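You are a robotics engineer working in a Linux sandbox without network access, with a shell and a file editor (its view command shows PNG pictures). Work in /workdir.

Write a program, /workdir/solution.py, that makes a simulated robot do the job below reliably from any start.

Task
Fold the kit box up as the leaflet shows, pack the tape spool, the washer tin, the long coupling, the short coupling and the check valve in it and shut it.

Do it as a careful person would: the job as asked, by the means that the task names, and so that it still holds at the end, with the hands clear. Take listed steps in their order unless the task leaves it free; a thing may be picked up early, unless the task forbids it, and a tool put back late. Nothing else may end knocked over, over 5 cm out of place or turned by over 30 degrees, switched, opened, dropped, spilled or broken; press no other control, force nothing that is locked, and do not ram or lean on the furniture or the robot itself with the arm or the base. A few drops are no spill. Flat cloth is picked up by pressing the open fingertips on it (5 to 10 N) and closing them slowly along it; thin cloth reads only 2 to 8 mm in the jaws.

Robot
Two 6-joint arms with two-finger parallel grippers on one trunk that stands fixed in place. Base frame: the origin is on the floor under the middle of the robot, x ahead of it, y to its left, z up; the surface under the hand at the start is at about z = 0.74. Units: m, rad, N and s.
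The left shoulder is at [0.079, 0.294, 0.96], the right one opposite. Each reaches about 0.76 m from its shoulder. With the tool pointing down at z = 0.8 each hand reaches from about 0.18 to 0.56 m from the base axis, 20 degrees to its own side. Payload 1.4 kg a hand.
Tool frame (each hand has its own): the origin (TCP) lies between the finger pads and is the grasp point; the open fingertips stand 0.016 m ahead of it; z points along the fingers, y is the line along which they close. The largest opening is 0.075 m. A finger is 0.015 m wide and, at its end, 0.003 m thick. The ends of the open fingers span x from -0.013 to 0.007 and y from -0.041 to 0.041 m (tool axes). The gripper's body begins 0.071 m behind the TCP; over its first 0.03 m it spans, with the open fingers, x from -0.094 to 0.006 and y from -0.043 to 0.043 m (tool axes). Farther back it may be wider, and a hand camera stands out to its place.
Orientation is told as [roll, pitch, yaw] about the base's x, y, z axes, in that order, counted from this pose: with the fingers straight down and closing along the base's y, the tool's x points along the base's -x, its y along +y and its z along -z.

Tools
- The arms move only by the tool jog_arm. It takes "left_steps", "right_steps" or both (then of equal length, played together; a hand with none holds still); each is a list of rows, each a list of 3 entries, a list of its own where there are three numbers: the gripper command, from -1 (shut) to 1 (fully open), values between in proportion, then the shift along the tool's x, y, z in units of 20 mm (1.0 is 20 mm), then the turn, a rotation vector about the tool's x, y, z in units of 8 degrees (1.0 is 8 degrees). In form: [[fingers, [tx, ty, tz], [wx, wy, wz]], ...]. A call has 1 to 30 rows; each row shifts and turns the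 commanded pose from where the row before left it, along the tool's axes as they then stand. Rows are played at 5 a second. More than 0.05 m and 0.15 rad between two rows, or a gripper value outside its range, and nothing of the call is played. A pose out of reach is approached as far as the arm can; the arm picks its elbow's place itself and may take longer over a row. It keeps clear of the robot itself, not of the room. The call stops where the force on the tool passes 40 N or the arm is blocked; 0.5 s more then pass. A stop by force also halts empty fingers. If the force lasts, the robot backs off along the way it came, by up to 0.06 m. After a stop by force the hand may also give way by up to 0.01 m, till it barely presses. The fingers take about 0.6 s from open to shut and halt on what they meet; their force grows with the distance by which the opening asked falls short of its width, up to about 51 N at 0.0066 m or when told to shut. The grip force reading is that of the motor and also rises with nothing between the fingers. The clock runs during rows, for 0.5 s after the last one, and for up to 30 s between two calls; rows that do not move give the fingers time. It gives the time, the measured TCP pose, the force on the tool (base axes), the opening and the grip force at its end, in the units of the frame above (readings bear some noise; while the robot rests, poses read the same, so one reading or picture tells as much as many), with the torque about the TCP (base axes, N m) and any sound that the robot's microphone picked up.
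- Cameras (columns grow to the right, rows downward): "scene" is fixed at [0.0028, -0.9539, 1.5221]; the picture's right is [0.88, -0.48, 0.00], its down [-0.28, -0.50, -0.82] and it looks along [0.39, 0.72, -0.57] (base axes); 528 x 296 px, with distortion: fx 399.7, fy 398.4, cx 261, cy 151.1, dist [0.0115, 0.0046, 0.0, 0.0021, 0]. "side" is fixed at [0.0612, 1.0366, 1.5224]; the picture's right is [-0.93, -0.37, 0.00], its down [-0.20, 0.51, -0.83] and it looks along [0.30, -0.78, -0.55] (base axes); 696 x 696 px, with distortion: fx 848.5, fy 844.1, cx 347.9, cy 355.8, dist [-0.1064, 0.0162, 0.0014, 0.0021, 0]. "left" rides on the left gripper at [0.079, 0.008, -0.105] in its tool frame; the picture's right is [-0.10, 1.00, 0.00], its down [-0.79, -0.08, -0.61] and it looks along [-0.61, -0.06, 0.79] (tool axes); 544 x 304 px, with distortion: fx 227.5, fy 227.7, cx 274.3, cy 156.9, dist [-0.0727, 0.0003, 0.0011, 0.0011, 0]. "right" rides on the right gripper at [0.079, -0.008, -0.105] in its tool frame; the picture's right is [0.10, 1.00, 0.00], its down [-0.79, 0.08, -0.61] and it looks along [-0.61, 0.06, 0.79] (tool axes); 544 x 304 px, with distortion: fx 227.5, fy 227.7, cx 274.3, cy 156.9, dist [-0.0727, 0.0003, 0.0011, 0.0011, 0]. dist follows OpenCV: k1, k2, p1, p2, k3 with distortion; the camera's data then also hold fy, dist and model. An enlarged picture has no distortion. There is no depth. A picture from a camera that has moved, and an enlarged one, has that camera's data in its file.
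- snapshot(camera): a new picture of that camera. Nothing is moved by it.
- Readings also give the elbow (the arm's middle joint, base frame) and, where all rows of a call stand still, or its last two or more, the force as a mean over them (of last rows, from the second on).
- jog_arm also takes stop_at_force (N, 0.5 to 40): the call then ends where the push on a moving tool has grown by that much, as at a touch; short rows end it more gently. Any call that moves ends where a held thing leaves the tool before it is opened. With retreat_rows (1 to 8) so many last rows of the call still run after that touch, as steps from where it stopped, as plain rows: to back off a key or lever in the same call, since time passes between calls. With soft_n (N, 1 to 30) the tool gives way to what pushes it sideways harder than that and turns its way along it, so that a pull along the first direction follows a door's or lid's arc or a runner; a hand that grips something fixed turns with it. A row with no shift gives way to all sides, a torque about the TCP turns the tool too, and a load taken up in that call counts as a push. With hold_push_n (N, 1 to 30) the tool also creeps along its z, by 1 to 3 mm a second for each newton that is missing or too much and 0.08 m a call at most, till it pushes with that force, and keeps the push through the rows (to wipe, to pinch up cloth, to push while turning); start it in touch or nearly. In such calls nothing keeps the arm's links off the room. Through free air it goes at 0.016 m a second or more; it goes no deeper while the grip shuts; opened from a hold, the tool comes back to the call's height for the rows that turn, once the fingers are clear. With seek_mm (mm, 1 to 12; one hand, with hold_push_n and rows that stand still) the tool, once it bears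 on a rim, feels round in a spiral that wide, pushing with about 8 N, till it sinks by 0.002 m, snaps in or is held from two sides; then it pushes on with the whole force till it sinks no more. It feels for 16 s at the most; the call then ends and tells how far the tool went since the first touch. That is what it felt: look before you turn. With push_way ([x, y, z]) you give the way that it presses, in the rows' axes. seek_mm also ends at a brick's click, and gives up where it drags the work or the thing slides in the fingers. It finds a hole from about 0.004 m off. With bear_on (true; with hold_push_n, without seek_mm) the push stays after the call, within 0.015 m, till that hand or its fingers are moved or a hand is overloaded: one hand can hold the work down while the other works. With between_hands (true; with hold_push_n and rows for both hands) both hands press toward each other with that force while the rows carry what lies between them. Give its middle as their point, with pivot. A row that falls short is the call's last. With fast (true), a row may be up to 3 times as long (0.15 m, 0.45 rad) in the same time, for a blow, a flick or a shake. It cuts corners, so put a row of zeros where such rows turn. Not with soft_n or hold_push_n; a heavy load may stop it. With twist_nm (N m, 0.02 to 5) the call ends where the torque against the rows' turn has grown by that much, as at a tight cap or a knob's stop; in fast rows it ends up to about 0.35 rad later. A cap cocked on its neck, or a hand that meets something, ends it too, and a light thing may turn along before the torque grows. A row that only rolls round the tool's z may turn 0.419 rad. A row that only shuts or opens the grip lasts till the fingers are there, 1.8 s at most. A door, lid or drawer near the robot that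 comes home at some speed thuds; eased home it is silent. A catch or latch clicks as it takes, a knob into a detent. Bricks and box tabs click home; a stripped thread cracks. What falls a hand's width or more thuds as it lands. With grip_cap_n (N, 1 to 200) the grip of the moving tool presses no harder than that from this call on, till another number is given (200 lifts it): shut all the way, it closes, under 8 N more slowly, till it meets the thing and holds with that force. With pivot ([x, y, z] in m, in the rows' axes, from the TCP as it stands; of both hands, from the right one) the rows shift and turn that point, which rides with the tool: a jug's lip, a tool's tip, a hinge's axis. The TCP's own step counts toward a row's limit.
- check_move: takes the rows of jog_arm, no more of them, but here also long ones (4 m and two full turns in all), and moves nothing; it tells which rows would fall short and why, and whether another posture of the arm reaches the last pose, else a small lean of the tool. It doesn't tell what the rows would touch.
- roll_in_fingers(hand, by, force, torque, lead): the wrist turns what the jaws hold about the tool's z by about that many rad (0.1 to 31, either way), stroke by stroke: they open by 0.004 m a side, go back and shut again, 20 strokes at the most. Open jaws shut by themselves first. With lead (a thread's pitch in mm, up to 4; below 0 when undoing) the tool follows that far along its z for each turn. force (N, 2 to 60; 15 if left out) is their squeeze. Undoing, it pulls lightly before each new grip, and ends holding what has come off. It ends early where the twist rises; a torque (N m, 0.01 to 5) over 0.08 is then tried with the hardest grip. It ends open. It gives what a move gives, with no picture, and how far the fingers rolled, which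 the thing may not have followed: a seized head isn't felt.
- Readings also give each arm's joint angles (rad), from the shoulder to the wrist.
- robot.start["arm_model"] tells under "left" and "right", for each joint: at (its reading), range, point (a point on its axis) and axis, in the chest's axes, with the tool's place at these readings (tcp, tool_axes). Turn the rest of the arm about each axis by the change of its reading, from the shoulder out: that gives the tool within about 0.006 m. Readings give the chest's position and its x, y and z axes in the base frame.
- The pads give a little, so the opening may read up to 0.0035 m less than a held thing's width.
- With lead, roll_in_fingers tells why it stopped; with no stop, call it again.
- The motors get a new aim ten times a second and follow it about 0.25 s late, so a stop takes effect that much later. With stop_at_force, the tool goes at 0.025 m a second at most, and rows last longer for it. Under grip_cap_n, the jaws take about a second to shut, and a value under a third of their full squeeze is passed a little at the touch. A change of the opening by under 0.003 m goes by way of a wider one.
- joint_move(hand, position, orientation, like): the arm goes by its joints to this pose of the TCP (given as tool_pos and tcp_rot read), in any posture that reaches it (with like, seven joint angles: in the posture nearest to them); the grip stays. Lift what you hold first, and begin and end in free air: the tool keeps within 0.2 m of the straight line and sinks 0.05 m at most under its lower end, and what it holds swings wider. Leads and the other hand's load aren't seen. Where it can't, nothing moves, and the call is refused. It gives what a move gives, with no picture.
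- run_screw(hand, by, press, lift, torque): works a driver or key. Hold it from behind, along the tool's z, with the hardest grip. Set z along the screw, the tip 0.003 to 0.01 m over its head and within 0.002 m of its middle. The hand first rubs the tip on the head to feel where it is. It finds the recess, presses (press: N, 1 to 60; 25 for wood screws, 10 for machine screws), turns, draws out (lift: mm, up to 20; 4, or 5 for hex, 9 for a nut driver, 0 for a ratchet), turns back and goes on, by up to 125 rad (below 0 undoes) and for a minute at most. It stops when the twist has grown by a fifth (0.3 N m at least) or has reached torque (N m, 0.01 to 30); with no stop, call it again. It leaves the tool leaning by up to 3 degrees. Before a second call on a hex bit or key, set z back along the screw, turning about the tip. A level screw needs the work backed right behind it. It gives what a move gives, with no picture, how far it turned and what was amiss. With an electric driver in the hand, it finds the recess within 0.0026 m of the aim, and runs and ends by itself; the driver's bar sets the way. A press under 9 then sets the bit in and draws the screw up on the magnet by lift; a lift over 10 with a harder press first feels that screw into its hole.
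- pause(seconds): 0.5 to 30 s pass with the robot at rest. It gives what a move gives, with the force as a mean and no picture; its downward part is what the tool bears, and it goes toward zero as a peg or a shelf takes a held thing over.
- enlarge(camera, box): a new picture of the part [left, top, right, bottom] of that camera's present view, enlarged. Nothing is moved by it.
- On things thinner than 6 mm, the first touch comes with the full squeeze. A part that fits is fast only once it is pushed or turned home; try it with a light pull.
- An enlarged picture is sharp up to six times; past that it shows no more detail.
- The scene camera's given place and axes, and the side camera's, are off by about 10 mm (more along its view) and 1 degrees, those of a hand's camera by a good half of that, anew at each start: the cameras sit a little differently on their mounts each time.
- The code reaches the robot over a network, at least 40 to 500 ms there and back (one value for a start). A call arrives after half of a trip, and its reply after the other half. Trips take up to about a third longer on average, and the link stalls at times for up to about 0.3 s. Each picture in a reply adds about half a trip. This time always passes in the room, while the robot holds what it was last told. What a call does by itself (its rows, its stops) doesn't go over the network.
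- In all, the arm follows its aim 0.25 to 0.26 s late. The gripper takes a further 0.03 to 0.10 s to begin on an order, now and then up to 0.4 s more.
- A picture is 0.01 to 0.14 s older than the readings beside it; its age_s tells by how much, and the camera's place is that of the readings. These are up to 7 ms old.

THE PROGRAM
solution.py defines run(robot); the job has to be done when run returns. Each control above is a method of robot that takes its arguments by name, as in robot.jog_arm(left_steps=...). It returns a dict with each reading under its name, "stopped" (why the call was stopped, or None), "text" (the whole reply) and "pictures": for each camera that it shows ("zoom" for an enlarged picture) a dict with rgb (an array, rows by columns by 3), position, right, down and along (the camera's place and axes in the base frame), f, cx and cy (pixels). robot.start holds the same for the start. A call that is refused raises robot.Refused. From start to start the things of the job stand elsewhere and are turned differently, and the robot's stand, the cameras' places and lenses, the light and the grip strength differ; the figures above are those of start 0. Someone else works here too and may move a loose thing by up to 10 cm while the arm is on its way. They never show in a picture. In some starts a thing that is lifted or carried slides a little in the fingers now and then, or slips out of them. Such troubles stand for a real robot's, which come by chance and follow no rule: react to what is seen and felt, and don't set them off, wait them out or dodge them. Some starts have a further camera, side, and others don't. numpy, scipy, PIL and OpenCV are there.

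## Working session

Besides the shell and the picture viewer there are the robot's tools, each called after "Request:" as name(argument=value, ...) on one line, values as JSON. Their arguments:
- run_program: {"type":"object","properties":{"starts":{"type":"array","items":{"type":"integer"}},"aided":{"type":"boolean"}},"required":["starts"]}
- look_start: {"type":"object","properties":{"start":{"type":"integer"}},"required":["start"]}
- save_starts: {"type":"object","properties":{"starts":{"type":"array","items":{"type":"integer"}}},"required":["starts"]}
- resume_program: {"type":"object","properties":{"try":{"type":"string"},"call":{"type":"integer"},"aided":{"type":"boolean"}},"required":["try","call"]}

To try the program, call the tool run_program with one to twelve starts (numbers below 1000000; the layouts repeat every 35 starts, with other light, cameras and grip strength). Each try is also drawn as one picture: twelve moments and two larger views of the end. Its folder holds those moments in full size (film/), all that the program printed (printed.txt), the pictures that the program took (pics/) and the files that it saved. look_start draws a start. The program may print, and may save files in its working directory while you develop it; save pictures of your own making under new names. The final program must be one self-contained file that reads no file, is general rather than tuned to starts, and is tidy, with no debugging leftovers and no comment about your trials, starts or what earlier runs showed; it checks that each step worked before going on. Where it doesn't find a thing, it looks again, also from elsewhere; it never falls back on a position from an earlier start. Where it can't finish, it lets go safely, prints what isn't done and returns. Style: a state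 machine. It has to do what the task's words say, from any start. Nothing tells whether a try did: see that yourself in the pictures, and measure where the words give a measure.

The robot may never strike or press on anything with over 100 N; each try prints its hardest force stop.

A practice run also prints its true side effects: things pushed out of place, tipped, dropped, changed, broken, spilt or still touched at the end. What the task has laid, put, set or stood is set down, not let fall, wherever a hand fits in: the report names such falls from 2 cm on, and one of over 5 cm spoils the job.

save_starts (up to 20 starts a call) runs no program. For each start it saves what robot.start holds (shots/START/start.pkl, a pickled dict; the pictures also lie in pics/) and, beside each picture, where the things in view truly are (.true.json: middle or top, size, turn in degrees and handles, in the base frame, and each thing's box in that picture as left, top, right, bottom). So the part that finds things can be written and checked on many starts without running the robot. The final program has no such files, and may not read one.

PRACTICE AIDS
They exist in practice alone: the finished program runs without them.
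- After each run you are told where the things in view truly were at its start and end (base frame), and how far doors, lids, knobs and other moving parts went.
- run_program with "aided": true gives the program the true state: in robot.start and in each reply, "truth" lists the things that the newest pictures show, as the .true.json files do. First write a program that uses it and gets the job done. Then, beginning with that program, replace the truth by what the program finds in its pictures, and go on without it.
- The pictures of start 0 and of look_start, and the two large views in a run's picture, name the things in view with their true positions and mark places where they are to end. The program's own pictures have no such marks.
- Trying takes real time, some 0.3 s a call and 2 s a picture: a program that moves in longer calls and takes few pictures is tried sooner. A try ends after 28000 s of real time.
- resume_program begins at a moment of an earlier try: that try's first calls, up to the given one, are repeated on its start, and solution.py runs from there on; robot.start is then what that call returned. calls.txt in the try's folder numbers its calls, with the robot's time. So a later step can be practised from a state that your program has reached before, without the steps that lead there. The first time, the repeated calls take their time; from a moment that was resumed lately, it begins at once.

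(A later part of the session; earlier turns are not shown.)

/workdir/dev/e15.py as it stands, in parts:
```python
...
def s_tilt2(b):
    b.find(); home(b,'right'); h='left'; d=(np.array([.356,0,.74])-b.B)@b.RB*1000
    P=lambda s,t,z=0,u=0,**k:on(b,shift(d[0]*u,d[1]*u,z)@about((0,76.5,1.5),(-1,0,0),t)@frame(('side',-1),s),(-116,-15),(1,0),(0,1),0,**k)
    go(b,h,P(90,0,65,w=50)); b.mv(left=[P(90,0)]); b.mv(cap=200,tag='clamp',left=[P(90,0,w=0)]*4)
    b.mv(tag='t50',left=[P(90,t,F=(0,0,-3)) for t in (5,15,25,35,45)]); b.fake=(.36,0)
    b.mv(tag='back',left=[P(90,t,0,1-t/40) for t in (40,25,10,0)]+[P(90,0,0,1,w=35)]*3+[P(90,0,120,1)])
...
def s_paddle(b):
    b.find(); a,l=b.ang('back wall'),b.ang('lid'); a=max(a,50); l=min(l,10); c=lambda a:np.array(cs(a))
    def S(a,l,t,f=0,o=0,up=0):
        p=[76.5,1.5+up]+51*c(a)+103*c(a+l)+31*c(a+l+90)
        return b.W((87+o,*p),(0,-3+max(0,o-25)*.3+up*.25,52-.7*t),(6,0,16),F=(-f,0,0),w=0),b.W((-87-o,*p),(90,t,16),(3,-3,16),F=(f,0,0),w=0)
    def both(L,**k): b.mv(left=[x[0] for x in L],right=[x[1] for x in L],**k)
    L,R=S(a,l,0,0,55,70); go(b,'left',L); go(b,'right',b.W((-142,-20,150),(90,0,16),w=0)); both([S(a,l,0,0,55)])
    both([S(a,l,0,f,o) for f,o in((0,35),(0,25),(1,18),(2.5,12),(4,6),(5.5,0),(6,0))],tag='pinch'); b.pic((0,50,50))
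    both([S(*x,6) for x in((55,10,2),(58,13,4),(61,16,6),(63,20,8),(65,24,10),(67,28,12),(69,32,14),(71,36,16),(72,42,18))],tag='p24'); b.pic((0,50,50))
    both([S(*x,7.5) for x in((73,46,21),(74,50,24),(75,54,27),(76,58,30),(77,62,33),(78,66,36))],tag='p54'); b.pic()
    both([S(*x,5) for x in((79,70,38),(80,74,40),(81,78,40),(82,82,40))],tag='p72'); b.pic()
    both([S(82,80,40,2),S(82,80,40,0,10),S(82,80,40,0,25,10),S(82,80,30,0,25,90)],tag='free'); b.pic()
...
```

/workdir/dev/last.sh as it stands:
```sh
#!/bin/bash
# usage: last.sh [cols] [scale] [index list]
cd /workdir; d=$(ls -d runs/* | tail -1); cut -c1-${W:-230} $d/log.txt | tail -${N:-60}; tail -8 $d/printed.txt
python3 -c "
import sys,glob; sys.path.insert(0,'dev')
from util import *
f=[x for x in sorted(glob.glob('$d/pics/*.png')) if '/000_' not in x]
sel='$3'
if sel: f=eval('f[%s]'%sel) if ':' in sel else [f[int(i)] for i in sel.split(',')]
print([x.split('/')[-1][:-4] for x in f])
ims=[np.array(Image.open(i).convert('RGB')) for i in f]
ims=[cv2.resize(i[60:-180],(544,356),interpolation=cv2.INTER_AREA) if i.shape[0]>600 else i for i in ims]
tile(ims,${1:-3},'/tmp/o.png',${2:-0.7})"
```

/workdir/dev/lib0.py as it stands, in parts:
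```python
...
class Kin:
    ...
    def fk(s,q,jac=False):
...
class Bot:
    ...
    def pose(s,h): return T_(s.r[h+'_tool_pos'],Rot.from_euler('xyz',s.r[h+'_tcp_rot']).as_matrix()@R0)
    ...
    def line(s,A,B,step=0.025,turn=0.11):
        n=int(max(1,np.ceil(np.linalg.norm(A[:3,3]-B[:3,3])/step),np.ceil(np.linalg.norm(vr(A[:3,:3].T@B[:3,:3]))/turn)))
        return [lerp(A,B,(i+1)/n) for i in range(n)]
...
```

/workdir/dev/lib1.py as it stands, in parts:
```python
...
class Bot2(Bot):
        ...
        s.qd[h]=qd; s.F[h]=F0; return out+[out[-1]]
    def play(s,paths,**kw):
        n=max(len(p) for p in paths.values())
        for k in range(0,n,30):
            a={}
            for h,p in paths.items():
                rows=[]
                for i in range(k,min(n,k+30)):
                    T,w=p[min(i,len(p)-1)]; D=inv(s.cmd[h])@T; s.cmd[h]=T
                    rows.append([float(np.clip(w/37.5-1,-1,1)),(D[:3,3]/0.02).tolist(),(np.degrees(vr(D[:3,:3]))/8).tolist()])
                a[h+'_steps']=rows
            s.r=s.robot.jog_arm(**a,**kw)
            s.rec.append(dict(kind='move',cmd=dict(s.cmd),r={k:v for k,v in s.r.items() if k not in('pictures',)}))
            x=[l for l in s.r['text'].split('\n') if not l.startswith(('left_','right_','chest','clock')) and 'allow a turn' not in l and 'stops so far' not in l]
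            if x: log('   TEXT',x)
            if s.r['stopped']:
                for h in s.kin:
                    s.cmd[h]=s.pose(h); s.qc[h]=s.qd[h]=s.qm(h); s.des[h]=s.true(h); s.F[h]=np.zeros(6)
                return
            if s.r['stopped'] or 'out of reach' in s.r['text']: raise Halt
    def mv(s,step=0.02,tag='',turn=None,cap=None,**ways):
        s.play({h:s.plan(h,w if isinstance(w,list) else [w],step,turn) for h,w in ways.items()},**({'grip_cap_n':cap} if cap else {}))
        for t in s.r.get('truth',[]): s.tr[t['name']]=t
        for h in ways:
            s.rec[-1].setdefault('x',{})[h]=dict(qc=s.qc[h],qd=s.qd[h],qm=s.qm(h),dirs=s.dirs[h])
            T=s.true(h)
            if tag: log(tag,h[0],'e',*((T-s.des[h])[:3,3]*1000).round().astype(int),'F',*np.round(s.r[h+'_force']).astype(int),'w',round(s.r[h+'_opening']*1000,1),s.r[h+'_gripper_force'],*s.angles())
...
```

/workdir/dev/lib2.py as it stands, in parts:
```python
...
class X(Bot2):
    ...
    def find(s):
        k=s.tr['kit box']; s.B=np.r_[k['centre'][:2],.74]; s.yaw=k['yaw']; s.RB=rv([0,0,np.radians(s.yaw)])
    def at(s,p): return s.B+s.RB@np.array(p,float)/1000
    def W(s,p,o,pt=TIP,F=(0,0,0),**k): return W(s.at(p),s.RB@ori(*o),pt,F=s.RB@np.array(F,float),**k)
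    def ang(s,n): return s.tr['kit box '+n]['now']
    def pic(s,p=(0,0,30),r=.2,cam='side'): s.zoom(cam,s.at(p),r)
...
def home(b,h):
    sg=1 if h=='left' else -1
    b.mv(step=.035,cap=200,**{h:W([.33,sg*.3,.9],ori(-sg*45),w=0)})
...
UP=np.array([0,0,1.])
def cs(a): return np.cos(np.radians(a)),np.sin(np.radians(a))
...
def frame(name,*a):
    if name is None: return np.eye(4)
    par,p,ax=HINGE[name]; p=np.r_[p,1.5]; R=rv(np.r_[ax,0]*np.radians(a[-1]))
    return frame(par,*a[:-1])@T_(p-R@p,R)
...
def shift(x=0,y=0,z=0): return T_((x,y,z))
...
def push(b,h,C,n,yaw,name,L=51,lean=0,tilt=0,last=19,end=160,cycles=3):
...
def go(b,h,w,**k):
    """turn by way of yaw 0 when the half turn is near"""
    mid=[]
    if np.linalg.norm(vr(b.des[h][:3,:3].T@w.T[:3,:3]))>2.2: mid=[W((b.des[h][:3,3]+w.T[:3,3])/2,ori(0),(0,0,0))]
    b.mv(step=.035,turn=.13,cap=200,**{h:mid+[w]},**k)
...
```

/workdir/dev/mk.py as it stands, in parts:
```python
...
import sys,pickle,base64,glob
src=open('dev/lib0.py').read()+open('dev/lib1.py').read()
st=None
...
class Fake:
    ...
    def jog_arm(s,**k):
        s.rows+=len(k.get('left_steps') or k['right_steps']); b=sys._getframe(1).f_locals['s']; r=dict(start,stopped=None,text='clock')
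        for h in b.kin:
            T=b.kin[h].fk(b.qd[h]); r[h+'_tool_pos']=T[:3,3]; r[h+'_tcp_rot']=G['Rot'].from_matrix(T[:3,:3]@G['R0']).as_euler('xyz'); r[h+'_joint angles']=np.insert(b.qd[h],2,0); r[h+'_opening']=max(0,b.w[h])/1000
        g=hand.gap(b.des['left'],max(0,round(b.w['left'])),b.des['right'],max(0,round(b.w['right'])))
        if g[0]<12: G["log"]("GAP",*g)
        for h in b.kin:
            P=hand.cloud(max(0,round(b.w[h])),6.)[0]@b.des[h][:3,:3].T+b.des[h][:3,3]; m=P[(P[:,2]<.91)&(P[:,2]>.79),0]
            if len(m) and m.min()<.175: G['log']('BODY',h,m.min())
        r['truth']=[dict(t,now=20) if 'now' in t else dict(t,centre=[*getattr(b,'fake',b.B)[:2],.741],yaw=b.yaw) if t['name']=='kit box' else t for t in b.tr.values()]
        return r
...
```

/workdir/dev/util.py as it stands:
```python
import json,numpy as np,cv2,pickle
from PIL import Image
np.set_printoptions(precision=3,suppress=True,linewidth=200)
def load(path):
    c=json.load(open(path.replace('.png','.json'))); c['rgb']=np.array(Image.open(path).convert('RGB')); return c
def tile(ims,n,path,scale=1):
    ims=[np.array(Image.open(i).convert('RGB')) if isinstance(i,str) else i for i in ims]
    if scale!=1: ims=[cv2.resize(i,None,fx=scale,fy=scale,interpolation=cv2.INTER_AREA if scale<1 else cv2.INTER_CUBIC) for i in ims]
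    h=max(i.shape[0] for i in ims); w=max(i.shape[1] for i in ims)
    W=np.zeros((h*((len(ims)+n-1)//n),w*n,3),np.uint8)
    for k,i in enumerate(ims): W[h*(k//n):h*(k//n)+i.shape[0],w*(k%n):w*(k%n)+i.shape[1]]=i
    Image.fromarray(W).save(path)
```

```bash
cd /workdir; W=150 bash dev/last.sh 4 0.7 6:
```

```text
== wings
hold r e -7 -7 -3 F 3 3 17 w 0.0 44.1 lfe=89.6 iw=94.6 wt=84.5 fw=89.5 ls=88.9 rfe=89.6 lf=17.8 rs=90.2 lbe=82.5 llw=19.6 rbe=81.0 rlw=15.9 [0.4, -0.0
   TEXT ['stopped in row 17 (left hand): the force on the tool passed its limit at 40 N (the readings are from after the stop); the commanded pose is 
p80 l e 13 0 2 F -4 0 0 w 0.0 0.0  [0.401, -0.034, 0.741, -9.0, 0]
p90 l e 34 -5 9 F -4 0 1 w 0.0 0.2  
up l e 4 2 -2 F 0 0 -2 w 0.0 0.1  
p80 l e -31 -1 -8 F 8 0 -2 w 0.0 0.0 rlw=14.3 [0.4, -0.036, 0.741, -8.0, 0]
p90 l e -39 2 -8 F 8 0 -2 w 0.0 0.0  
up l e 2 -3 2 F 1 -1 -3 w 0.0 0.1  
p80 l e 1 3 -1 F 0 5 -4 w 0.0 0.0 lf=63.2 [0.397, -0.04, 0.741, -9.0, 0]
press l e -1 18 -8 F 1 4 11 w 0.0 0.1 lf=111.0 [0.397, -0.046, 0.742, -9.0, 0]
up l e 2 -1 -2 F 0 -1 -3 w 0.0 0.1 lf=62.9 [0.397, -0.048, 0.742, -8.0, 0]
== tilt2
clamp l e -3 -1 -3 F 1 0 4 w 2.2 58.9  [0.397, -0.048, 0.741, -8.0, 0]
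t50 l e -2 13 -6 F 2 0 5 w 2.2 58.5 rs=88.8 lbe=86.0 bw=40.8 rbe=85.0 [0.402, -0.007, 0.791, -6.0, 41]
back l e 1 -1 0 F 1 0 -4 w 34.9 0.0 lbe=82.8 bw=12.6 rbe=81.3 [0.366, -0.017, 0.741, -9.0, 0]
== pack
tape spool l e -1 -1 -2 F 2 1 5 w 49.0 21.9 bw=11.3 l=-1.2 [0.366, -0.021, 0.742, -9.0, 0]
set l e -4 2 -2 F 1 0 6 w 49.0 23.0  [0.366, -0.021, 0.741, -9.0, 0]
washer tin l e 1 -1 -1 F 0 0 5 w 41.0 23.1  
set l e -6 3 -1 F -1 0 7 w 41.0 22.9  [0.367, -0.021, 0.741, -9.0, 0]
check valve r e -4 -2 4 F 1 0 5 w 18.6 21.0  
set r e -9 -4 4 F 1 0 10 w 18.6 21.2  
short coupling r e -5 -3 6 F 0 0 4 w 33.6 23.1  [0.366, -0.024, 0.741, -8.0, 0]
set r e -9 -4 4 F -2 -1 11 w 33.6 23.1  
long coupling r e -5 -2 1 F 1 1 6 w 33.9 21.5  [0.365, -0.031, 0.741, -7.0, 0]
set r e -9 -6 1 F -1 -2 8 w 33.9 22.1  
== raise
hold r e -6 -2 -2 F 1 -1 13 w 9.0 59.1 iw=95.5 [0.364, -0.038, 0.741, -6.0, 0]
a90 l e 3 -6 0 F -4 6 -1 w 0.0 45.4 ls=89.0 l=22.2 
b15 l e -3 -10 -1 F 6 -3 0 w 0.0 45.3  
off l e 5 -4 0 F 0 -1 -3 w 0.0 45.2 lbe=84.8 rbe=84.7 
leave r e -3 0 -1 F 0 -1 -4 w 29.8 0.1 wt=84.0 l=8.7 
== paddle
   TEXT ['right hand out of reach, approached as far as the arm can: row 9 (row 9: the arm would meet the other arm; short by 0.005 m and 0.0 rad)']
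['323_zoom', '334_zoom', '338_zoom']
```

View /tmp/o.png

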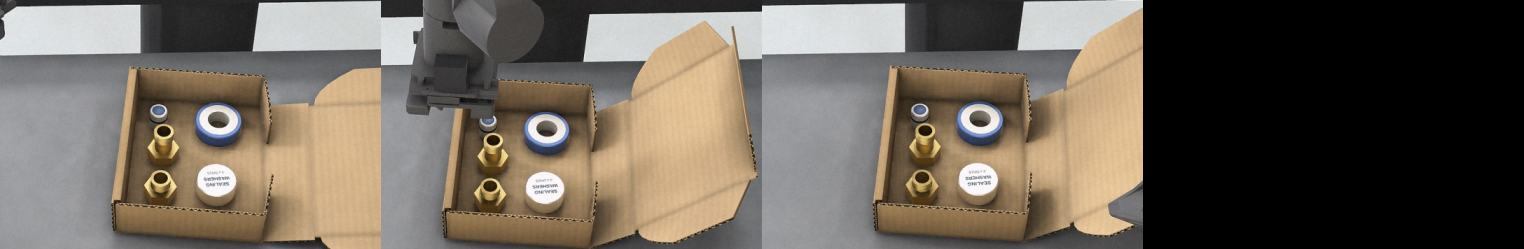

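```bash
cd /workdir; cat dev/hand.py; grep -h "TEXT" runs/0[234]*/log.txt | sed 's/[0-9.]\+/N/g' | sort | uniq -c | sort -rn | cut -c1-420 | head -20
```

```text
import numpy as np, itertools
from scipy.spatial import ConvexHull, cKDTree
def _box(x,y,z): return np.array(list(itertools.product(x,y,z)),float)
def _cyl(c,r,z): return np.array([(c+r*np.cos(a),r*np.sin(a),zz) for a in np.arange(0,6.28,.4) for zz in z])
def hulls(w):
    H={}
    for s in(1,-1):
        f=lambda L:np.array([(x,s*(w/2+y),z) for x0,x1,t,z in L for x in(x0,x1) for y in(0,t)],float)
        H['tip%d'%s]=f([(-9,6,3,16),(-24,6,7,-8)]); H['mid%d'%s]=f([(-24,6,7,-8),(-55,6,17,-42)]); H['root%d'%s]=f([(-55,6,17,-42),(-94,6,23,-62),(-94,6,23,-71)])
    H['rail']=_box((-84,-3),(-43,43),(-90,-71)); H['motor']=_cyl(-44,29,(-90,-195)); H['plug']=_box((-92,-70),(-15,15),(-118,-90))
    H['stalk']=np.r_[_box((-15,),(-5,5),(-133,-123)),_box((79,),(-10,10),(-120,-110))]; H['cam']=_box((69,102),(-20,20),(-130,-97))
    return H
def surf(V,step=3.):
    P=[]
    for a,b,c in V[ConvexHull(V).simplices]:
        n=int(max(np.linalg.norm(a-b),np.linalg.norm(a-c),np.linalg.norm(b-c))/step)+1
        P+=[a+(b-a)*i/n+(c-a)*j/n for i in range(n+1) for j in range(n+1-i)]
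    P=np.array(P); return P[np.unique((P/step*1.3).round(),axis=0,return_index=True)[1]]
_C={}
def cloud(w,step=3.):
    if (w,step) not in _C:
        H=hulls(w); S=[surf(v,step) for v in H.values()]
        P=np.vstack(S)/1000; _C[w,step]=P,np.repeat(list(H),[len(s) for s in S]),cKDTree(P)
    return _C[w,step]
def gap(A,wa,B,wb):
    Pa,na,ta=cloud(wa); Pb,nb,_=cloud(wb,6.); M=np.linalg.inv(A)@B
    d,i=ta.query(Pb@M[:3,:3].T+M[:3,3],distance_upper_bound=.07); j=d.argmin()
    return (round(d[j]*1000,1),str(na[i[j]]),str(nb[j])) if np.isfinite(d[j]) else (70.,'','')
    107    TEXT ['stops so far: N, the hardest at N N']
      4    TEXT ['stopped in row N (right hand): the held thing left the tool; the commanded pose is now the measured one']
      3    TEXT ['stops so far: N, the hardest at N N', 'stopped in row N (right hand): the force on the tool passed its limit at N N (the readings are from after the stop); the commanded pose is now the measured one']
      3    TEXT ['left hand out of reach, approached as far as the arm can: row N (row N: the arm would meet the other arm; short by N m and N rad)']
      1    TEXT ['stops so far: N, the hardest at N N', 'stopped in row N (right hand): the held thing left the tool; the commanded pose is now the measured one']
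      1    TEXT ['stops so far: N', 'stopped in row N (right hand): the arm was blocked (hand on something outside); the commanded pose is now the measured one']
      1    TEXT ['stopped in row N (left hand): the force on the tool passed its limit at N N (the readings are from after the stop); the commanded pose is now the measured one']
      1    TEXT ['right hand out of reach, approached as far as the arm can: row N (row N: the arm would meet the other arm; short by N m and N rad)']
      1    TEXT ['heard: click, click']
      1    TEXT ["right hand out of reach, approached as far as the arm can: row N (row N: the arm would meet the robot's body; short by N m and N rad)"]
```

```bash
cd /workdir; python3 - <<'E'
s=open('dev/lib1.py').read()
old=s[s.index("            if s.r['stopped']:\n                for h in s.kin:"):s.index("            if s.r['stopped'] or 'out of reach'")]
s=s.replace(old,'''            if s.r['stopped'] and depth<4:
                import re; i=k+int(re.search(r'stopped in row (\\d+)',s.r['text'])[1]); rest={}
                for h in s.kin:
                    p=paths.get(h,[(s.cmd[h],s.w[h])]); rest[h]=p[min(i,len(p)-1):]; s.cmd[h]=s.pose(h)
                L={h:[(T,p[0][1]) for T in s.line(s.cmd[h],p[0][0],.03,.1)] for h,p in rest.items()}; m=max(map(len,L.values()))
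                return s.play({h:[(s.cmd[h],L[h][0][1])]*(m-len(L[h]))+L[h]+rest[h] for h in L},depth+1,**kw)
''').replace("    def play(s,paths,**kw):","    def play(s,paths,depth=0,**kw):")
open('dev/lib1.py','w').write(s)
s=open('dev/mk.py').read()
s=s.replace("            if len(m) and","""            o='left' if h=='right' else 'right'; J=b.kin[o].fk(b.qd[o],True)[2]; Jh=b.kin[h].fk(b.qd[h],True)[2]; seg=lambda J:np.vstack([np.linspace(J[i],J[i+1],15) for i in range(1,5)])
            t=hand.cKDTree(seg(J)); d=min(t.query(P)[0].min()-.04,t.query(seg(Jh))[0].min()-.08)
            if d<.03: G['log']('GAP arm',h,round(d*1000))
            if len(m) and""")
open('dev/mk.py','w').write(s)
E
python3 dev/mk.py e15.py 49 paddle
sed -i 's/up\*.25,52-.7\*t)/up*.25,52-.3*t)/; s/(90,t,16),(3,-3,16)/(90,25+t*.5,16),(3,-3,16)/; s/np.array(\[.356,0,.74\])/np.array([.352,-.03,.74])/; s/b.fake=(.36,0)/b.fake=(.36,-.055)/' dev/e15.py;  python3 dev/mk.py e15.py 49 paddle; python3 dev/mk.py e15.py 43 wings
```

```text
runs/049_start13 call 276
dry rows 62 == paddle | GAP arm left 3 | GAP arm right 3 | GAP arm left -7 | GAP arm right -7 | UNREACHABLE left [ 0.4561 -0.0591  0.8322] 0.0026114065803491404 [0.5741 1.5044 0.0349 1.468  1.1531 0.4921]
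runs/049_start13 call 276
dry rows 178 == paddle | == close | == end3
runs/043_start13 call 194
dry rows 984 == wings | == tilt2 | == pack | == raise | == paddle | == close | == end3
```

Request:
resume_program(try="043_start13", call=194, aided=true)

```text
start 13: the program ran to its end; ended at 870 s after 106 calls; force stops 0; side effects: none; picture: runs/050_start13/film.png
truly, at the start (base frame, m): kit box middle [0.398, -0.116, 0.741], turned 0.0 degrees; tape spool middle [0.275, 0.282, 0.748], turned 92.0 degrees; kit box inside top [0.398, -0.114, 0.743], turned 0.0 degrees; washer tin middle [0.341, 0.249, 0.75], turned -176.0 degrees; long coupling middle [0.299, -0.309, 0.761], turned 121.0 degrees; short coupling middle [0.243, -0.447, 0.754], turned 141.0 degrees; check valve middle [0.304, -0.366, 0.752], turned -172.0 degrees; kit box left front ear middle [0.28, -0.217, 0.741], turned to 0.0 degrees (shut 90.0, open 0.0); kit box inner wall middle [0.397, -0.275, 0.741], turned to 0.0 degrees (shut 90.0, open 0.0); kit box wall top middle [0.397, -0.247, 0.741], turned to 0.0 degrees (shut 90.0, open 0.0); kit box front wall middle [0.397, -0.218, 0.741], turned to 0.0 degrees (shut 90.0, open 0.0); kit box left side middle [0.281, -0.115, 0.741], turned to -0.0 degrees (shut 90.0, open 0.0); kit box right front ear middle [0.515, -0.219, 0.741], turned to -0.0 degrees (shut 90.0, open 0.0); kit box lid flap middle [0.4, 0.176, 0.741], turned to 0.0 degrees (shut 90.0, open 0.0); kit box right side middle [0.515, -0.116, 0.742], turned to -0.0 degrees (shut 90.0, open 0.0); kit box left back ear middle [0.282, -0.013, 0.741], turned to 0.0 degrees (shut 90.0, open 0.0)
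truly, at the end (base frame, m): kit box middle [0.369, -0.061, 0.741], turned -1.0 degrees; tape spool middle [0.319, -0.034, 0.751], turned 179.0 degrees; kit box inside top [0.369, -0.059, 0.743], turned -1.0 degrees; washer tin middle [0.406, -0.033, 0.753], turned -79.0 degrees; long coupling middle [0.362, -0.091, 0.764], turned -176.0 degrees; short coupling middle [0.251, -0.464, 0.754], turned 115.0 degrees; check valve middle [0.32, -0.099, 0.755], turned -102.0 degrees; kit box lid flap middle [0.372, 0.153, 0.878], turned to 94.5 degrees (shut 90.0, open 0.0); kit box lid middle [0.371, 0.113, 0.817], turned to 4.6 degrees (shut 90.0, open 0.0); kit box left lid wing middle [0.271, 0.107, 0.83], turned to 46.1 degrees (shut 90.0, open 0.0); kit box right lid wing middle [0.471, 0.104, 0.831], turned to 51.4 degrees (shut 90.0, open 0.0); kit box back wall middle [0.371, 0.037, 0.756], turned to 35.2 degrees (shut 90.0, open 0.0); kit box left back ear middle [0.307, 0.016, 0.768], turned to 84.3 degrees (shut 90.0, open 0.0); kit box wall top middle [0.368, -0.134, 0.793], turned to 84.0 degrees (shut 90.0, open 0.0); kit box right back ear middle [0.434, 0.015, 0.768], turned to 84.3 degrees (shut 90.0, open 0.0); kit box front wall middle [0.368, -0.137, 0.767], turned to 89.5 degrees (shut 90.0, open 0.0)
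truly, parts that move: kit box left front ear turns from 90 (shut) to 0 (open) degrees: 0 at the start, 0 to 0 on the way, 0 at the end; kit box inner wall turns from 90 (shut) to 0 (open) degrees: 0 at the start, 0 to 96 on the way, 95.1 at the end; kit box wall top turns from 90 (shut) to 0 (open) degrees: 0 at the start, 0 to 84.6 on the way, 84 at the end; kit box front wall turns from 90 (shut) to 0 (open) degrees: 0 at the start, 0 to 89.7 on the way, 89.5 at the end; kit box left side turns from 90 (shut) to 0 (open) degrees: -0 at the start, -0 to 89.8 on the way, 89 at the end; kit box right front ear turns from 90 (shut) to 0 (open) degrees: -0 at the start, -0 to 89.6 on the way, 89.6 at the end; kit box lid flap turns from 90 (shut) to 0 (open) degrees: 0 at the start, 0 to 172 on the way, 94.5 at the end; kit box right side turns from 90 (shut) to 0 (open) degrees: -0 at the start, -0 to 90.2 on the way, 88.9 at the end
```

```bash
cd /workdir; W=130 bash dev/last.sh 4 0.7 7: | grep -v "^set\|coupling\|valve\|tin \|spool"
```

```text
== wings
hold r e -7 -6 -3 F 3 3 17 w 0.0 44.1 lfe=89.6 iw=94.6 wt=84.5 fw=89.5 ls=88.9 rfe=89.6 lf=17.8 rs=90.2 lbe=82.5 llw=19.6 rbe=81.0
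p80 l e -10 0 -2 F -9 -2 2 w 0.0 43.1 llw=57.3 
p90 l e -4 -1 4 F -8 1 6 w 0.0 42.6 llw=79.2 
up l e 2 2 -2 F 2 1 -3 w 0.0 43.0 llw=46.3 
p80 l e 1 3 0 F 10 2 0 w 0.0 43.0 rlw=75.7 [0.401, -0.029, 0.742, 0.0, 0]
p90 l e -8 4 1 F 8 1 0 w 0.0 42.5 rlw=100.5 
up l e 1 2 0 F 0 1 -2 w 0.0 43.1 rlw=51.6 
p80 l e -2 5 0 F -1 4 0 w 0.0 42.2 lf=69.9 
press l e -4 7 -2 F -1 2 15 w 0.0 42.5 lf=172.0 
up l e -1 2 -2 F 0 0 -3 w 0.0 42.5 lf=94.5 
== tilt2
clamp l e -4 3 -8 F 0 -1 5 w 1.9 58.9  [0.4, -0.03, 0.741, 0.0, 0]
t50 l e -5 15 -11 F 2 -1 5 w 1.9 58.6 rs=88.8 lbe=86.1 bw=41.3 rbe=85.1 [0.398, 0.013, 0.792, 2.0, 41]
back l e 0 -1 -5 F 1 1 -3 w 34.9 0.1 lbe=82.8 bw=12.6 rbe=81.3 [0.367, -0.045, 0.741, -1.0, 0]
== pack
== raise
hold r e -4 -1 5 F 1 -1 13 w 8.6 59.1 iw=96.0 [0.368, -0.054, 0.741, -1.0, 0]
a90 l e 3 -6 -2 F -4 6 -2 w 0.0 45.3 ls=89.0 l=14.2 [0.369, -0.055, 0.741, -1.0, 0]
b15 l e -3 -5 -5 F 5 -3 0 w 0.0 45.7 l=20.7 [0.369, -0.055, 0.742, -1.0, 0]
off l e 3 -4 0 F 1 -1 -3 w 0.0 45.5 lbe=85.0 rbe=84.9 [0.369, -0.055, 0.741, -1.0, 0]
leave r e -1 2 6 F 0 0 -3 w 29.4 0.0 iw=95.1 lbe=84.3 [0.369, -0.061, 0.741, -1.0, 0]
== paddle
pinch l e -21 -4 -6 F 9 1 -2 w 0.0 45.1 bw=35.3 l=4.6 
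pinch r e 22 -5 13 F -4 -6 -1 w 0.0 45.1  
p24 l e -35 -3 -8 F -9 4 1 w 0.0 45.4  
p24 r e 31 1 18 F 2 5 0 w 0.0 45.3  
p54 l e -46 -2 -9 F -10 4 0 w 0.0 45.9  
p54 r e 43 3 30 F -1 0 4 w 0.0 44.8  
p72 l e -35 4 -11 F -3 3 4 w 0.0 44.6  
p72 r e 30 3 22 F 0 1 4 w 0.0 45.2  
free l e -1 1 -5 F 8 -4 0 w 0.0 45.3  
free r e 2 0 8 F 1 -1 -4 w 0.0 45.3  
== close
b80 l e -8 15 -19 F 1 0 3 w 0.0 45.4  
b90 l e -14 22 -27 F -4 5 2 w 0.0 45.3  
press l e -15 12 -29 F -4 5 1 w 0.0 45.5  
off l e -1 -2 -5 F -1 0 -3 w 0.0 45.2  
end l e -3 1 -4 F 5 -5 2 w 0.0 45.1  
== end3
['334_zoom', '340_zoom', '342_zoom', '344_zoom', '346_zoom', '348_zoom', '352_zoom', '355_zoom', '360_zoom']
```

View /tmp/o.png

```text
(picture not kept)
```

```bash
cd /workdir; ls runs | tail -2; python3 - <<'E'
s=open('dev/e15.py').read()
s=s.replace("a=max(a,50); l=min(l,10);","a,l=35.3,4.6;").replace("for x in((55,10,2),","for x in((43,6,0),(50,8,0),(55,10,2),")
open('dev/e15.py','w').write(s)
E
python3 dev/mk.py e15.py 50 paddle
```

```text
049_start13
050_start13
runs/050_start13 call 276
dry rows 183 == paddle | == close | == end3
```

Request:
resume_program(try="050_start13", call=276, aided=true)

```text
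start 13: the program ran to its end; ended at 871 s after 24 calls; force stops 0; side effects: none; picture: runs/051_start13/film.png
truly, at the start (base frame, m): kit box middle [0.398, -0.116, 0.741], turned 0.0 degrees; tape spool middle [0.275, 0.282, 0.748], turned 92.0 degrees; kit box inside top [0.398, -0.114, 0.743], turned 0.0 degrees; washer tin middle [0.341, 0.249, 0.75], turned -176.0 degrees; long coupling middle [0.299, -0.309, 0.761], turned 121.0 degrees; short coupling middle [0.243, -0.447, 0.754], turned 141.0 degrees; check valve middle [0.304, -0.366, 0.752], turned -172.0 degrees; kit box left front ear middle [0.28, -0.217, 0.741], turned to 0.0 degrees (shut 90.0, open 0.0); kit box inner wall middle [0.397, -0.275, 0.741], turned to 0.0 degrees (shut 90.0, open 0.0); kit box wall top middle [0.397, -0.247, 0.741], turned to 0.0 degrees (shut 90.0, open 0.0); kit box front wall middle [0.397, -0.218, 0.741], turned to 0.0 degrees (shut 90.0, open 0.0); kit box left side middle [0.281, -0.115, 0.741], turned to -0.0 degrees (shut 90.0, open 0.0); kit box right front ear middle [0.515, -0.219, 0.741], turned to -0.0 degrees (shut 90.0, open 0.0); kit box lid flap middle [0.4, 0.176, 0.741], turned to 0.0 degrees (shut 90.0, open 0.0); kit box right side middle [0.515, -0.116, 0.742], turned to -0.0 degrees (shut 90.0, open 0.0); kit box left back ear middle [0.282, -0.013, 0.741], turned to 0.0 degrees (shut 90.0, open 0.0)
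truly, at the end (base frame, m): kit box middle [0.356, -0.062, 0.741], turned 6.0 degrees; tape spool middle [0.303, -0.041, 0.751], turned -173.0 degrees; kit box inside top [0.355, -0.061, 0.743], turned 6.0 degrees; washer tin middle [0.391, -0.03, 0.753], turned -73.0 degrees; long coupling middle [0.352, -0.093, 0.764], turned -169.0 degrees; short coupling middle [0.251, -0.464, 0.754], turned 115.0 degrees; check valve middle [0.311, -0.106, 0.755], turned -95.0 degrees; kit box lid flap middle [0.334, 0.14, 0.886], turned to 95.0 degrees (shut 90.0, open 0.0); kit box lid middle [0.338, 0.105, 0.823], turned to 5.8 degrees (shut 90.0, open 0.0); kit box left lid wing middle [0.239, 0.087, 0.835], turned to 46.1 degrees (shut 90.0, open 0.0); kit box right lid wing middle [0.437, 0.107, 0.836], turned to 51.7 degrees (shut 90.0, open 0.0); kit box back wall middle [0.345, 0.034, 0.757], turned to 38.1 degrees (shut 90.0, open 0.0); kit box left back ear middle [0.284, 0.006, 0.768], turned to 84.8 degrees (shut 90.0, open 0.0); kit box wall top middle [0.363, -0.135, 0.793], turned to 84.0 degrees (shut 90.0, open 0.0); kit box right back ear middle [0.411, 0.02, 0.767], turned to 84.8 degrees (shut 90.0, open 0.0); kit box front wall middle [0.364, -0.139, 0.767], turned to 89.5 degrees (shut 90.0, open 0.0)
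truly, parts that move: kit box left front ear turns from 90 (shut) to 0 (open) degrees: 0 at the start, 0 to 0 on the way, 0 at the end; kit box inner wall turns from 90 (shut) to 0 (open) degrees: 0 at the start, 0 to 96 on the way, 95.1 at the end; kit box wall top turns from 90 (shut) to 0 (open) degrees: 0 at the start, 0 to 84.6 on the way, 84 at the end; kit box front wall turns from 90 (shut) to 0 (open) degrees: 0 at the start, 0 to 89.7 on the way, 89.5 at the end; kit box left side turns from 90 (shut) to 0 (open) degrees: -0 at the start, -0 to 89.8 on the way, 88.9 at the end; kit box right front ear turns from 90 (shut) to 0 (open) degrees: -0 at the start, -0 to 89.6 on the way, 89.6 at the end; kit box lid flap turns from 90 (shut) to 0 (open) degrees: 0 at the start, 0 to 172 on the way, 95 at the end; kit box right side turns from 90 (shut) to 0 (open) degrees: -0 at the start, -0 to 90.2 on the way, 89 at the end
```

```bash
cd /workdir; W=170 bash dev/last.sh 4 0.7 -8:
```

```text
== paddle
pinch l e -13 0 -3 F 10 2 -2 w 0.0 45.0 lfe=89.6 iw=95.1 wt=84.0 fw=89.5 ls=89.0 rfe=89.6 lf=94.1 rs=88.9 lbe=84.5 bw=36.7 llw=46.1 rbe=84.5 rlw=87.0 l=5.1 [0.362, -0.062
pinch r e 12 0 11 F -7 -6 -2 w 0.0 45.0  
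p24 l e -36 -4 -8 F -9 4 0 w 0.0 45.0 bw=38.7 rlw=51.7 [0.354, -0.062, 0.741, 6.0, 0]
p24 r e 31 2 18 F 3 4 0 w 0.0 45.7  
p54 l e -46 -1 -9 F -4 2 2 w 0.0 45.5  
p54 r e 42 3 29 F -2 1 4 w 0.0 45.6  
p72 l e -36 5 -5 F -5 5 5 w 0.0 45.5  
p72 r e 29 2 21 F 0 1 4 w 0.0 45.5  
free l e -1 2 -5 F 8 -3 0 w 0.0 44.8  [0.356, -0.062, 0.741, 6.0, 0]
free r e 2 1 8 F 3 0 -4 w 0.0 45.5  
== close
b80 l e -8 16 -18 F 1 2 2 w 0.0 45.5 l=5.8 
b90 l e -15 24 -28 F -4 4 2 w 0.0 45.3  
press l e -13 12 -26 F -3 6 1 w 0.0 45.1  
off l e 1 -1 -5 F 0 -1 -2 w 0.0 45.0 lf=95.0 
end l e -2 2 -5 F 6 -5 3 w 0.0 45.4  
== end3
['341_zoom', '343_zoom', '345_zoom', '347_zoom', '349_zoom', '353_zoom', '356_zoom', '361_zoom']
```

View /tmp/o.png

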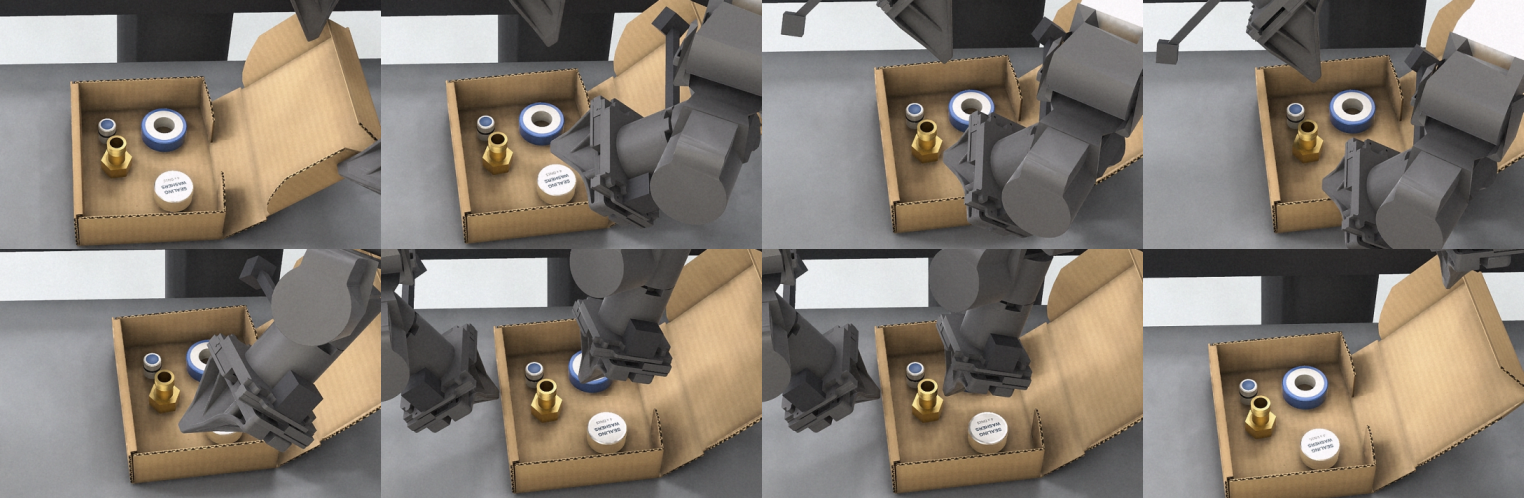

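```bash
cd /workdir
cat > dev/e16.py <<'E'
def lidframe(a,l): return frame('lid',a,l)@shift(y=127.5,z=1.5)
def straddle(b,a,l,o=0,f=0,g=1.2,lean=30,hh=28,d=103,back=0):
    Fr=lidframe(a,l); ex,ed,eh=Fr[:3,:3].T; sg=(hh+2)/75; e=-np.sqrt(1-sg*sg)*ex+sg*eh
    z=-np.r_[0,cs(lean)[::-1]]; z=z-e*(z@e); z/=np.linalg.norm(z); R=np.c_[np.cross(-e,z),-e,z]
    return W(b.at((Fr@[-87-o,d,hh-back,1])[:3]),b.RB@R,(-7,-37.5,16),F=b.RB@(f*ex+g*eh),w=75)
def paddle(b,a,l,t,o=0,f=0,up=0):
    return b.W((lidframe(a,l)@[87+o,92,27,1])[:3]+UP*up,(0,-3+up*.2,-t),(6,0,16),F=(-f,0,0),w=0)
def s_raise(b):
    b.find(); a0=b.ang('back wall')
    G=lambda y,z,t=0,f=(0,0),**k:b.W((0,y,z),(0,10,t),F=(0,*f),**k)
    def Q(y,z,t=0,F=(0,0)): return b.W((0,y,z),(0,15,t),F=(0,*F),w=0)
    def A(a,t,f=1.2):
        c,s=cs(a); d=cs(t); return Q(76.5+195*c-22*d[1]+8*d[0],1.5+195*s-22*d[0]-8*d[1],t,F=(-f*s-f*c*.5,f*c*.7))
    go(b,'left',Q(310,150,25)); go(b,'right',G(-73,100,w=30)); b.mv(right=[G(-73,30)]); b.mv(tag='hold',right=[G(-73,30,w=0)]*4+[G(-73,30,f=(0,-10))])
    b.mv(left=[Q(300,70,35),A(a0,35,0)]); b.mv(step=.015,tag='a90',left=[A(a0+8,35),A(45,32),A(60,25),A(75,20),A(90,20),Q(84,110,25,(-1.5,0)),Q(79,58,25,(-6,0))]); b.pic((0,50,50))
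    b.mv(tag='off',left=[Q(85,110,25),A(80,20,0),A(60,20,0),A(45,20,0),Q(250,170,20)])
    go(b,'left',straddle(b,42,0,40,g=0,lean=45,d=160,back=30)); b.mv(tag='str',left=[straddle(b,50,0,40,g=0,lean=45,d=135,back=10),straddle(b,66,8,40,g=.6,lean=42,d=112),straddle(b,78,14,40,lean=38)])
    b.mv(tag='leave',right=[G(-73,30)]+[G(-73,30,w=30)]*3+[G(-73,75)]); b.pic((0,50,50))
def s_paddle(b):
    b.find(); b.mv(right=[b.W((145,-50,110),(0,5,-25),w=0),paddle(b,78,14,25,48)])
    def both(L,**k): b.mv(left=[straddle(b,a,l,o,f,1.5,38-(t-25)) for a,l,t,o,f in L],right=[paddle(b,a,l,t,o,f) for a,l,t,o,f in L],**k)
    both([(78,14,25,o,f) for f,o in((0,38),(0,28),(1,20),(2.5,13),(4,7),(6,2),(7,0),(7,0))],tag='pinch'); b.pic((0,50,50))
    both([(*x,-2,7) for x in((78,19,26),(78,24,27),(78,29,28),(78,34,29),(78,39,30),(78,43,31))],tag='p31'); b.pic((0,50,50))
    both([(*x,-2,7) for x in((79,47,32),(79,51,34),(80,55,36),(80,59,38),(81,63,40),(82,66,42))],tag='p58'); b.pic()
    both([(82,66,42,o,f) for o,f in((0,3),(4,0),(20,0))],tag='free'); b.pic()
def s_close(b):
    b.find(); G=lambda y,z,t=0,f=(0,0),x=0,**k:b.W((x,y,z),(0,10,t),F=(0,*f),**k)
    b.mv(right=[G(-125,90,-35,x=125),G(-115,45,-35),G(-83,35,-35)])
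    b.mv(step=.01,tag='b80',left=[straddle(b,82,l,20,0,g,21,hh) for l,g,hh in((72,3,20),(80,4,8),(88,4,0))]); b.pic()
    b.mv(step=.01,tag='b90',left=[straddle(b,90,90,20,0,7,21,0)]*2); b.mv(step=.01,tag='fwd',left=[straddle(b,90,90,20,0,9,21,0,d=118)]*2); b.pic()
    b.mv(step=.01,tag='off',left=[straddle(b,90,90,20,0,0,21,0,back=k) for k in(3,30,100)]); home(b,'right'); home(b,'left'); b.pic((0,50,50)); b.mv(tag='end',left=b.W((0,250,180),(0,)))
def s_end3(b): pass
E
python3 dev/mk.py e16.py 50 raise
```

```text
runs/050_start13 call 266
dry rows 128 == raise | == paddle | UNREACHABLE right [ 0.5104 -0.023   0.8912] 0.013180819064986471 [0.3931 1.178  0.4419 1.3662 1.1604 0.4365]
```

```bash
cd /workdir; sed -i 's/(0,-3+up\*.2,-t)/(0,-3+max(0,o-5)*.3,-t-6)/' dev/e16.py; python3 dev/mk.py e16.py 50 raise
```

```text
runs/050_start13 call 266
dry rows 262 == raise | == paddle | == close | == end3
```

Request:
resume_program(try="050_start13", call=266, aided=true)

```text
start 13: the program ran to its end; ended at 839 s after 23 calls; force stops 0; side effects: kit box left dust is still touched; picture: runs/052_start13/film.png
truly, at the start (base frame, m): kit box middle [0.398, -0.116, 0.741], turned 0.0 degrees; tape spool middle [0.275, 0.282, 0.748], turned 92.0 degrees; kit box inside top [0.398, -0.114, 0.743], turned 0.0 degrees; washer tin middle [0.341, 0.249, 0.75], turned -176.0 degrees; long coupling middle [0.299, -0.309, 0.761], turned 121.0 degrees; short coupling middle [0.243, -0.447, 0.754], turned 141.0 degrees; check valve middle [0.304, -0.366, 0.752], turned -172.0 degrees; kit box left front ear middle [0.28, -0.217, 0.741], turned to 0.0 degrees (shut 90.0, open 0.0); kit box inner wall middle [0.397, -0.275, 0.741], turned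 to 0.0 degrees (shut 90.0, open 0.0); kit box wall top middle [0.397, -0.247, 0.741], turned to 0.0 degrees (shut 90.0, open 0.0); kit box front wall middle [0.397, -0.218, 0.741], turned to 0.0 degrees (shut 90.0, open 0.0); kit box left side middle [0.281, -0.115, 0.741], turned to -0.0 degrees (shut 90.0, open 0.0); kit box right front ear middle [0.515, -0.219, 0.741], turned to -0.0 degrees (shut 90.0, open 0.0); kit box lid flap middle [0.4, 0.176, 0.741], turned to 0.0 degrees (shut 90.0, open 0.0); kit box right side middle [0.515, -0.116, 0.742], turned to -0.0 degrees (shut 90.0, open 0.0); kit box left back ear middle [0.282, -0.013, 0.741], turned to 0.0 degrees (shut 90.0, open 0.0)
truly, at the end (base frame, m): kit box middle [0.455, -0.101, 0.741], turned 29.0 degrees; tape spool middle [0.398, -0.103, 0.751], turned -151.0 degrees; kit box inside top [0.454, -0.099, 0.743], turned 29.0 degrees; washer tin middle [0.48, -0.057, 0.753], turned -52.0 degrees; long coupling middle [0.468, -0.133, 0.764], turned -146.0 degrees; short coupling middle [0.251, -0.464, 0.754], turned 115.0 degrees; check valve middle [0.439, -0.162, 0.755], turned -70.0 degrees; kit box left lid wing middle [0.337, -0.093, 0.866], turned to 46.3 degrees (shut 90.0, open 0.0); kit box lid middle [0.418, -0.033, 0.864], turned to 8.8 degrees (shut 90.0, open 0.0); kit box right lid wing middle [0.511, -0.002, 0.866], turned to 61.5 degrees (shut 90.0, open 0.0); kit box right side middle [0.536, -0.057, 0.767], turned to 89.0 degrees (shut 90.0, open 0.0); kit box right back ear middle [0.476, -0.006, 0.767], turned to 89.2 degrees (shut 90.0, open 0.0); kit box left back ear middle [0.364, -0.066, 0.768], turned to 89.2 degrees (shut 90.0, open 0.0); kit box back wall middle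 [0.417, -0.031, 0.767], turned to 84.6 degrees (shut 90.0, open 0.0); kit box wall top middle [0.49, -0.165, 0.793], turned to 84.2 degrees (shut 90.0, open 0.0); kit box lid flap middle [0.43, -0.055, 0.932], turned to 95.2 degrees (shut 90.0, open 0.0)
truly, parts that move: kit box left front ear turns from 90 (shut) to 0 (open) degrees: 0 at the start, 0 to 0 on the way, 0 at the end; kit box inner wall turns from 90 (shut) to 0 (open) degrees: 0 at the start, 0 to 95.9 on the way, 94.9 at the end; kit box wall top turns from 90 (shut) to 0 (open) degrees: 0 at the start, 0 to 84.8 on the way, 84.2 at the end; kit box front wall turns from 90 (shut) to 0 (open) degrees: 0 at the start, 0 to 89.6 on the way, 89.5 at the end; kit box left side turns from 90 (shut) to 0 (open) degrees: -0 at the start, -0 to 89.8 on the way, 89 at the end; kit box right front ear turns from 90 (shut) to 0 (open) degrees: -0 at the start, -0 to 89.6 on the way, 89.6 at the end; kit box lid flap turns from 90 (shut) to 0 (open) degrees: 0 at the start, 0 to 172 on the way, 95.2 at the end; kit box right side turns from 90 (shut) to 0 (open) degrees: -0 at the start, -0 to 90.2 on the way, 89 at the end
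```

```bash
cd /workdir; W=170 bash dev/last.sh 3 0.85 -9:
```

```text
== raise
hold r e -5 -1 5 F 0 0 12 w 8.6 59.4 lfe=89.6 iw=95.9 wt=84.5 fw=89.6 ls=89.8 rfe=89.6 lf=94.6 rs=88.9 lbe=82.7 bw=11.6 llw=46.2 rbe=81.2 rlw=51.5 l=-1.1 [0.368, -0.054, 
a90 l e -3 -2 -1 F 0 6 4 w 0.0 45.7 lbe=90.1 bw=90.5 rbe=90.1 l=7.4 [0.369, -0.055, 0.741, -1.0, 0]
off l e 2 -2 -1 F 2 -1 -3 w 0.0 45.2 ls=89.0 l=4.0 [0.369, -0.055, 0.742, -1.0, 0]
str l e -3 -4 -2 F -3 4 0 w 74.6 0.2 l=9.5 [0.369, -0.055, 0.741, -1.0, 0]
leave r e 0 1 5 F 0 0 -3 w 29.4 0.1 iw=94.9 [0.368, -0.061, 0.741, 2.0, 0]
== paddle
pinch l e 28 -2 9 F -5 4 -1 w 74.6 0.1 lf=93.0 lbe=88.0 bw=69.6 rbe=88.0 rlw=62.0 l=7.4 [0.439, -0.091, 0.741, 23.0, 0]
pinch r e -32 6 8 F 9 4 0 w 0.0 45.3  
p31 l e 38 -2 17 F -3 6 0 w 74.6 0.1 lf=90.6 lbe=88.7 bw=78.7 rbe=88.7 l=9.4 [0.456, -0.099, 0.742, 27.0, 0]
p31 r e -41 2 2 F 7 3 1 w 0.0 44.9  
p58 l e 39 0 14 F -4 7 1 w 74.6 0.2 lf=113.7 lbe=90.0 bw=90.5 rbe=90.0 l=13.3 [0.456, -0.099, 0.741, 27.0, 0]
p58 r e -35 2 8 F 1 0 2 w 0.0 45.4  
free l e 5 -5 -7 F 2 -6 -2 w 74.6 0.2 lf=95.3 lbe=89.2 bw=84.8 rbe=89.2 l=8.8 [0.455, -0.101, 0.741, 29.0, 0]
free r e -2 0 4 F 9 2 -3 w 0.0 45.5  
== close
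UNREACHABLE right [ 0.5454 -0.1141  0.8349] 0.010882726592545966 [ 0.1493  1.5299  0.0349  1.5259  0.8217 -0.0483]
['325_zoom', '333_zoom', '339_zoom', '342_zoom', '344_zoom', '346_zoom', '348_zoom', '349_zoom']
```

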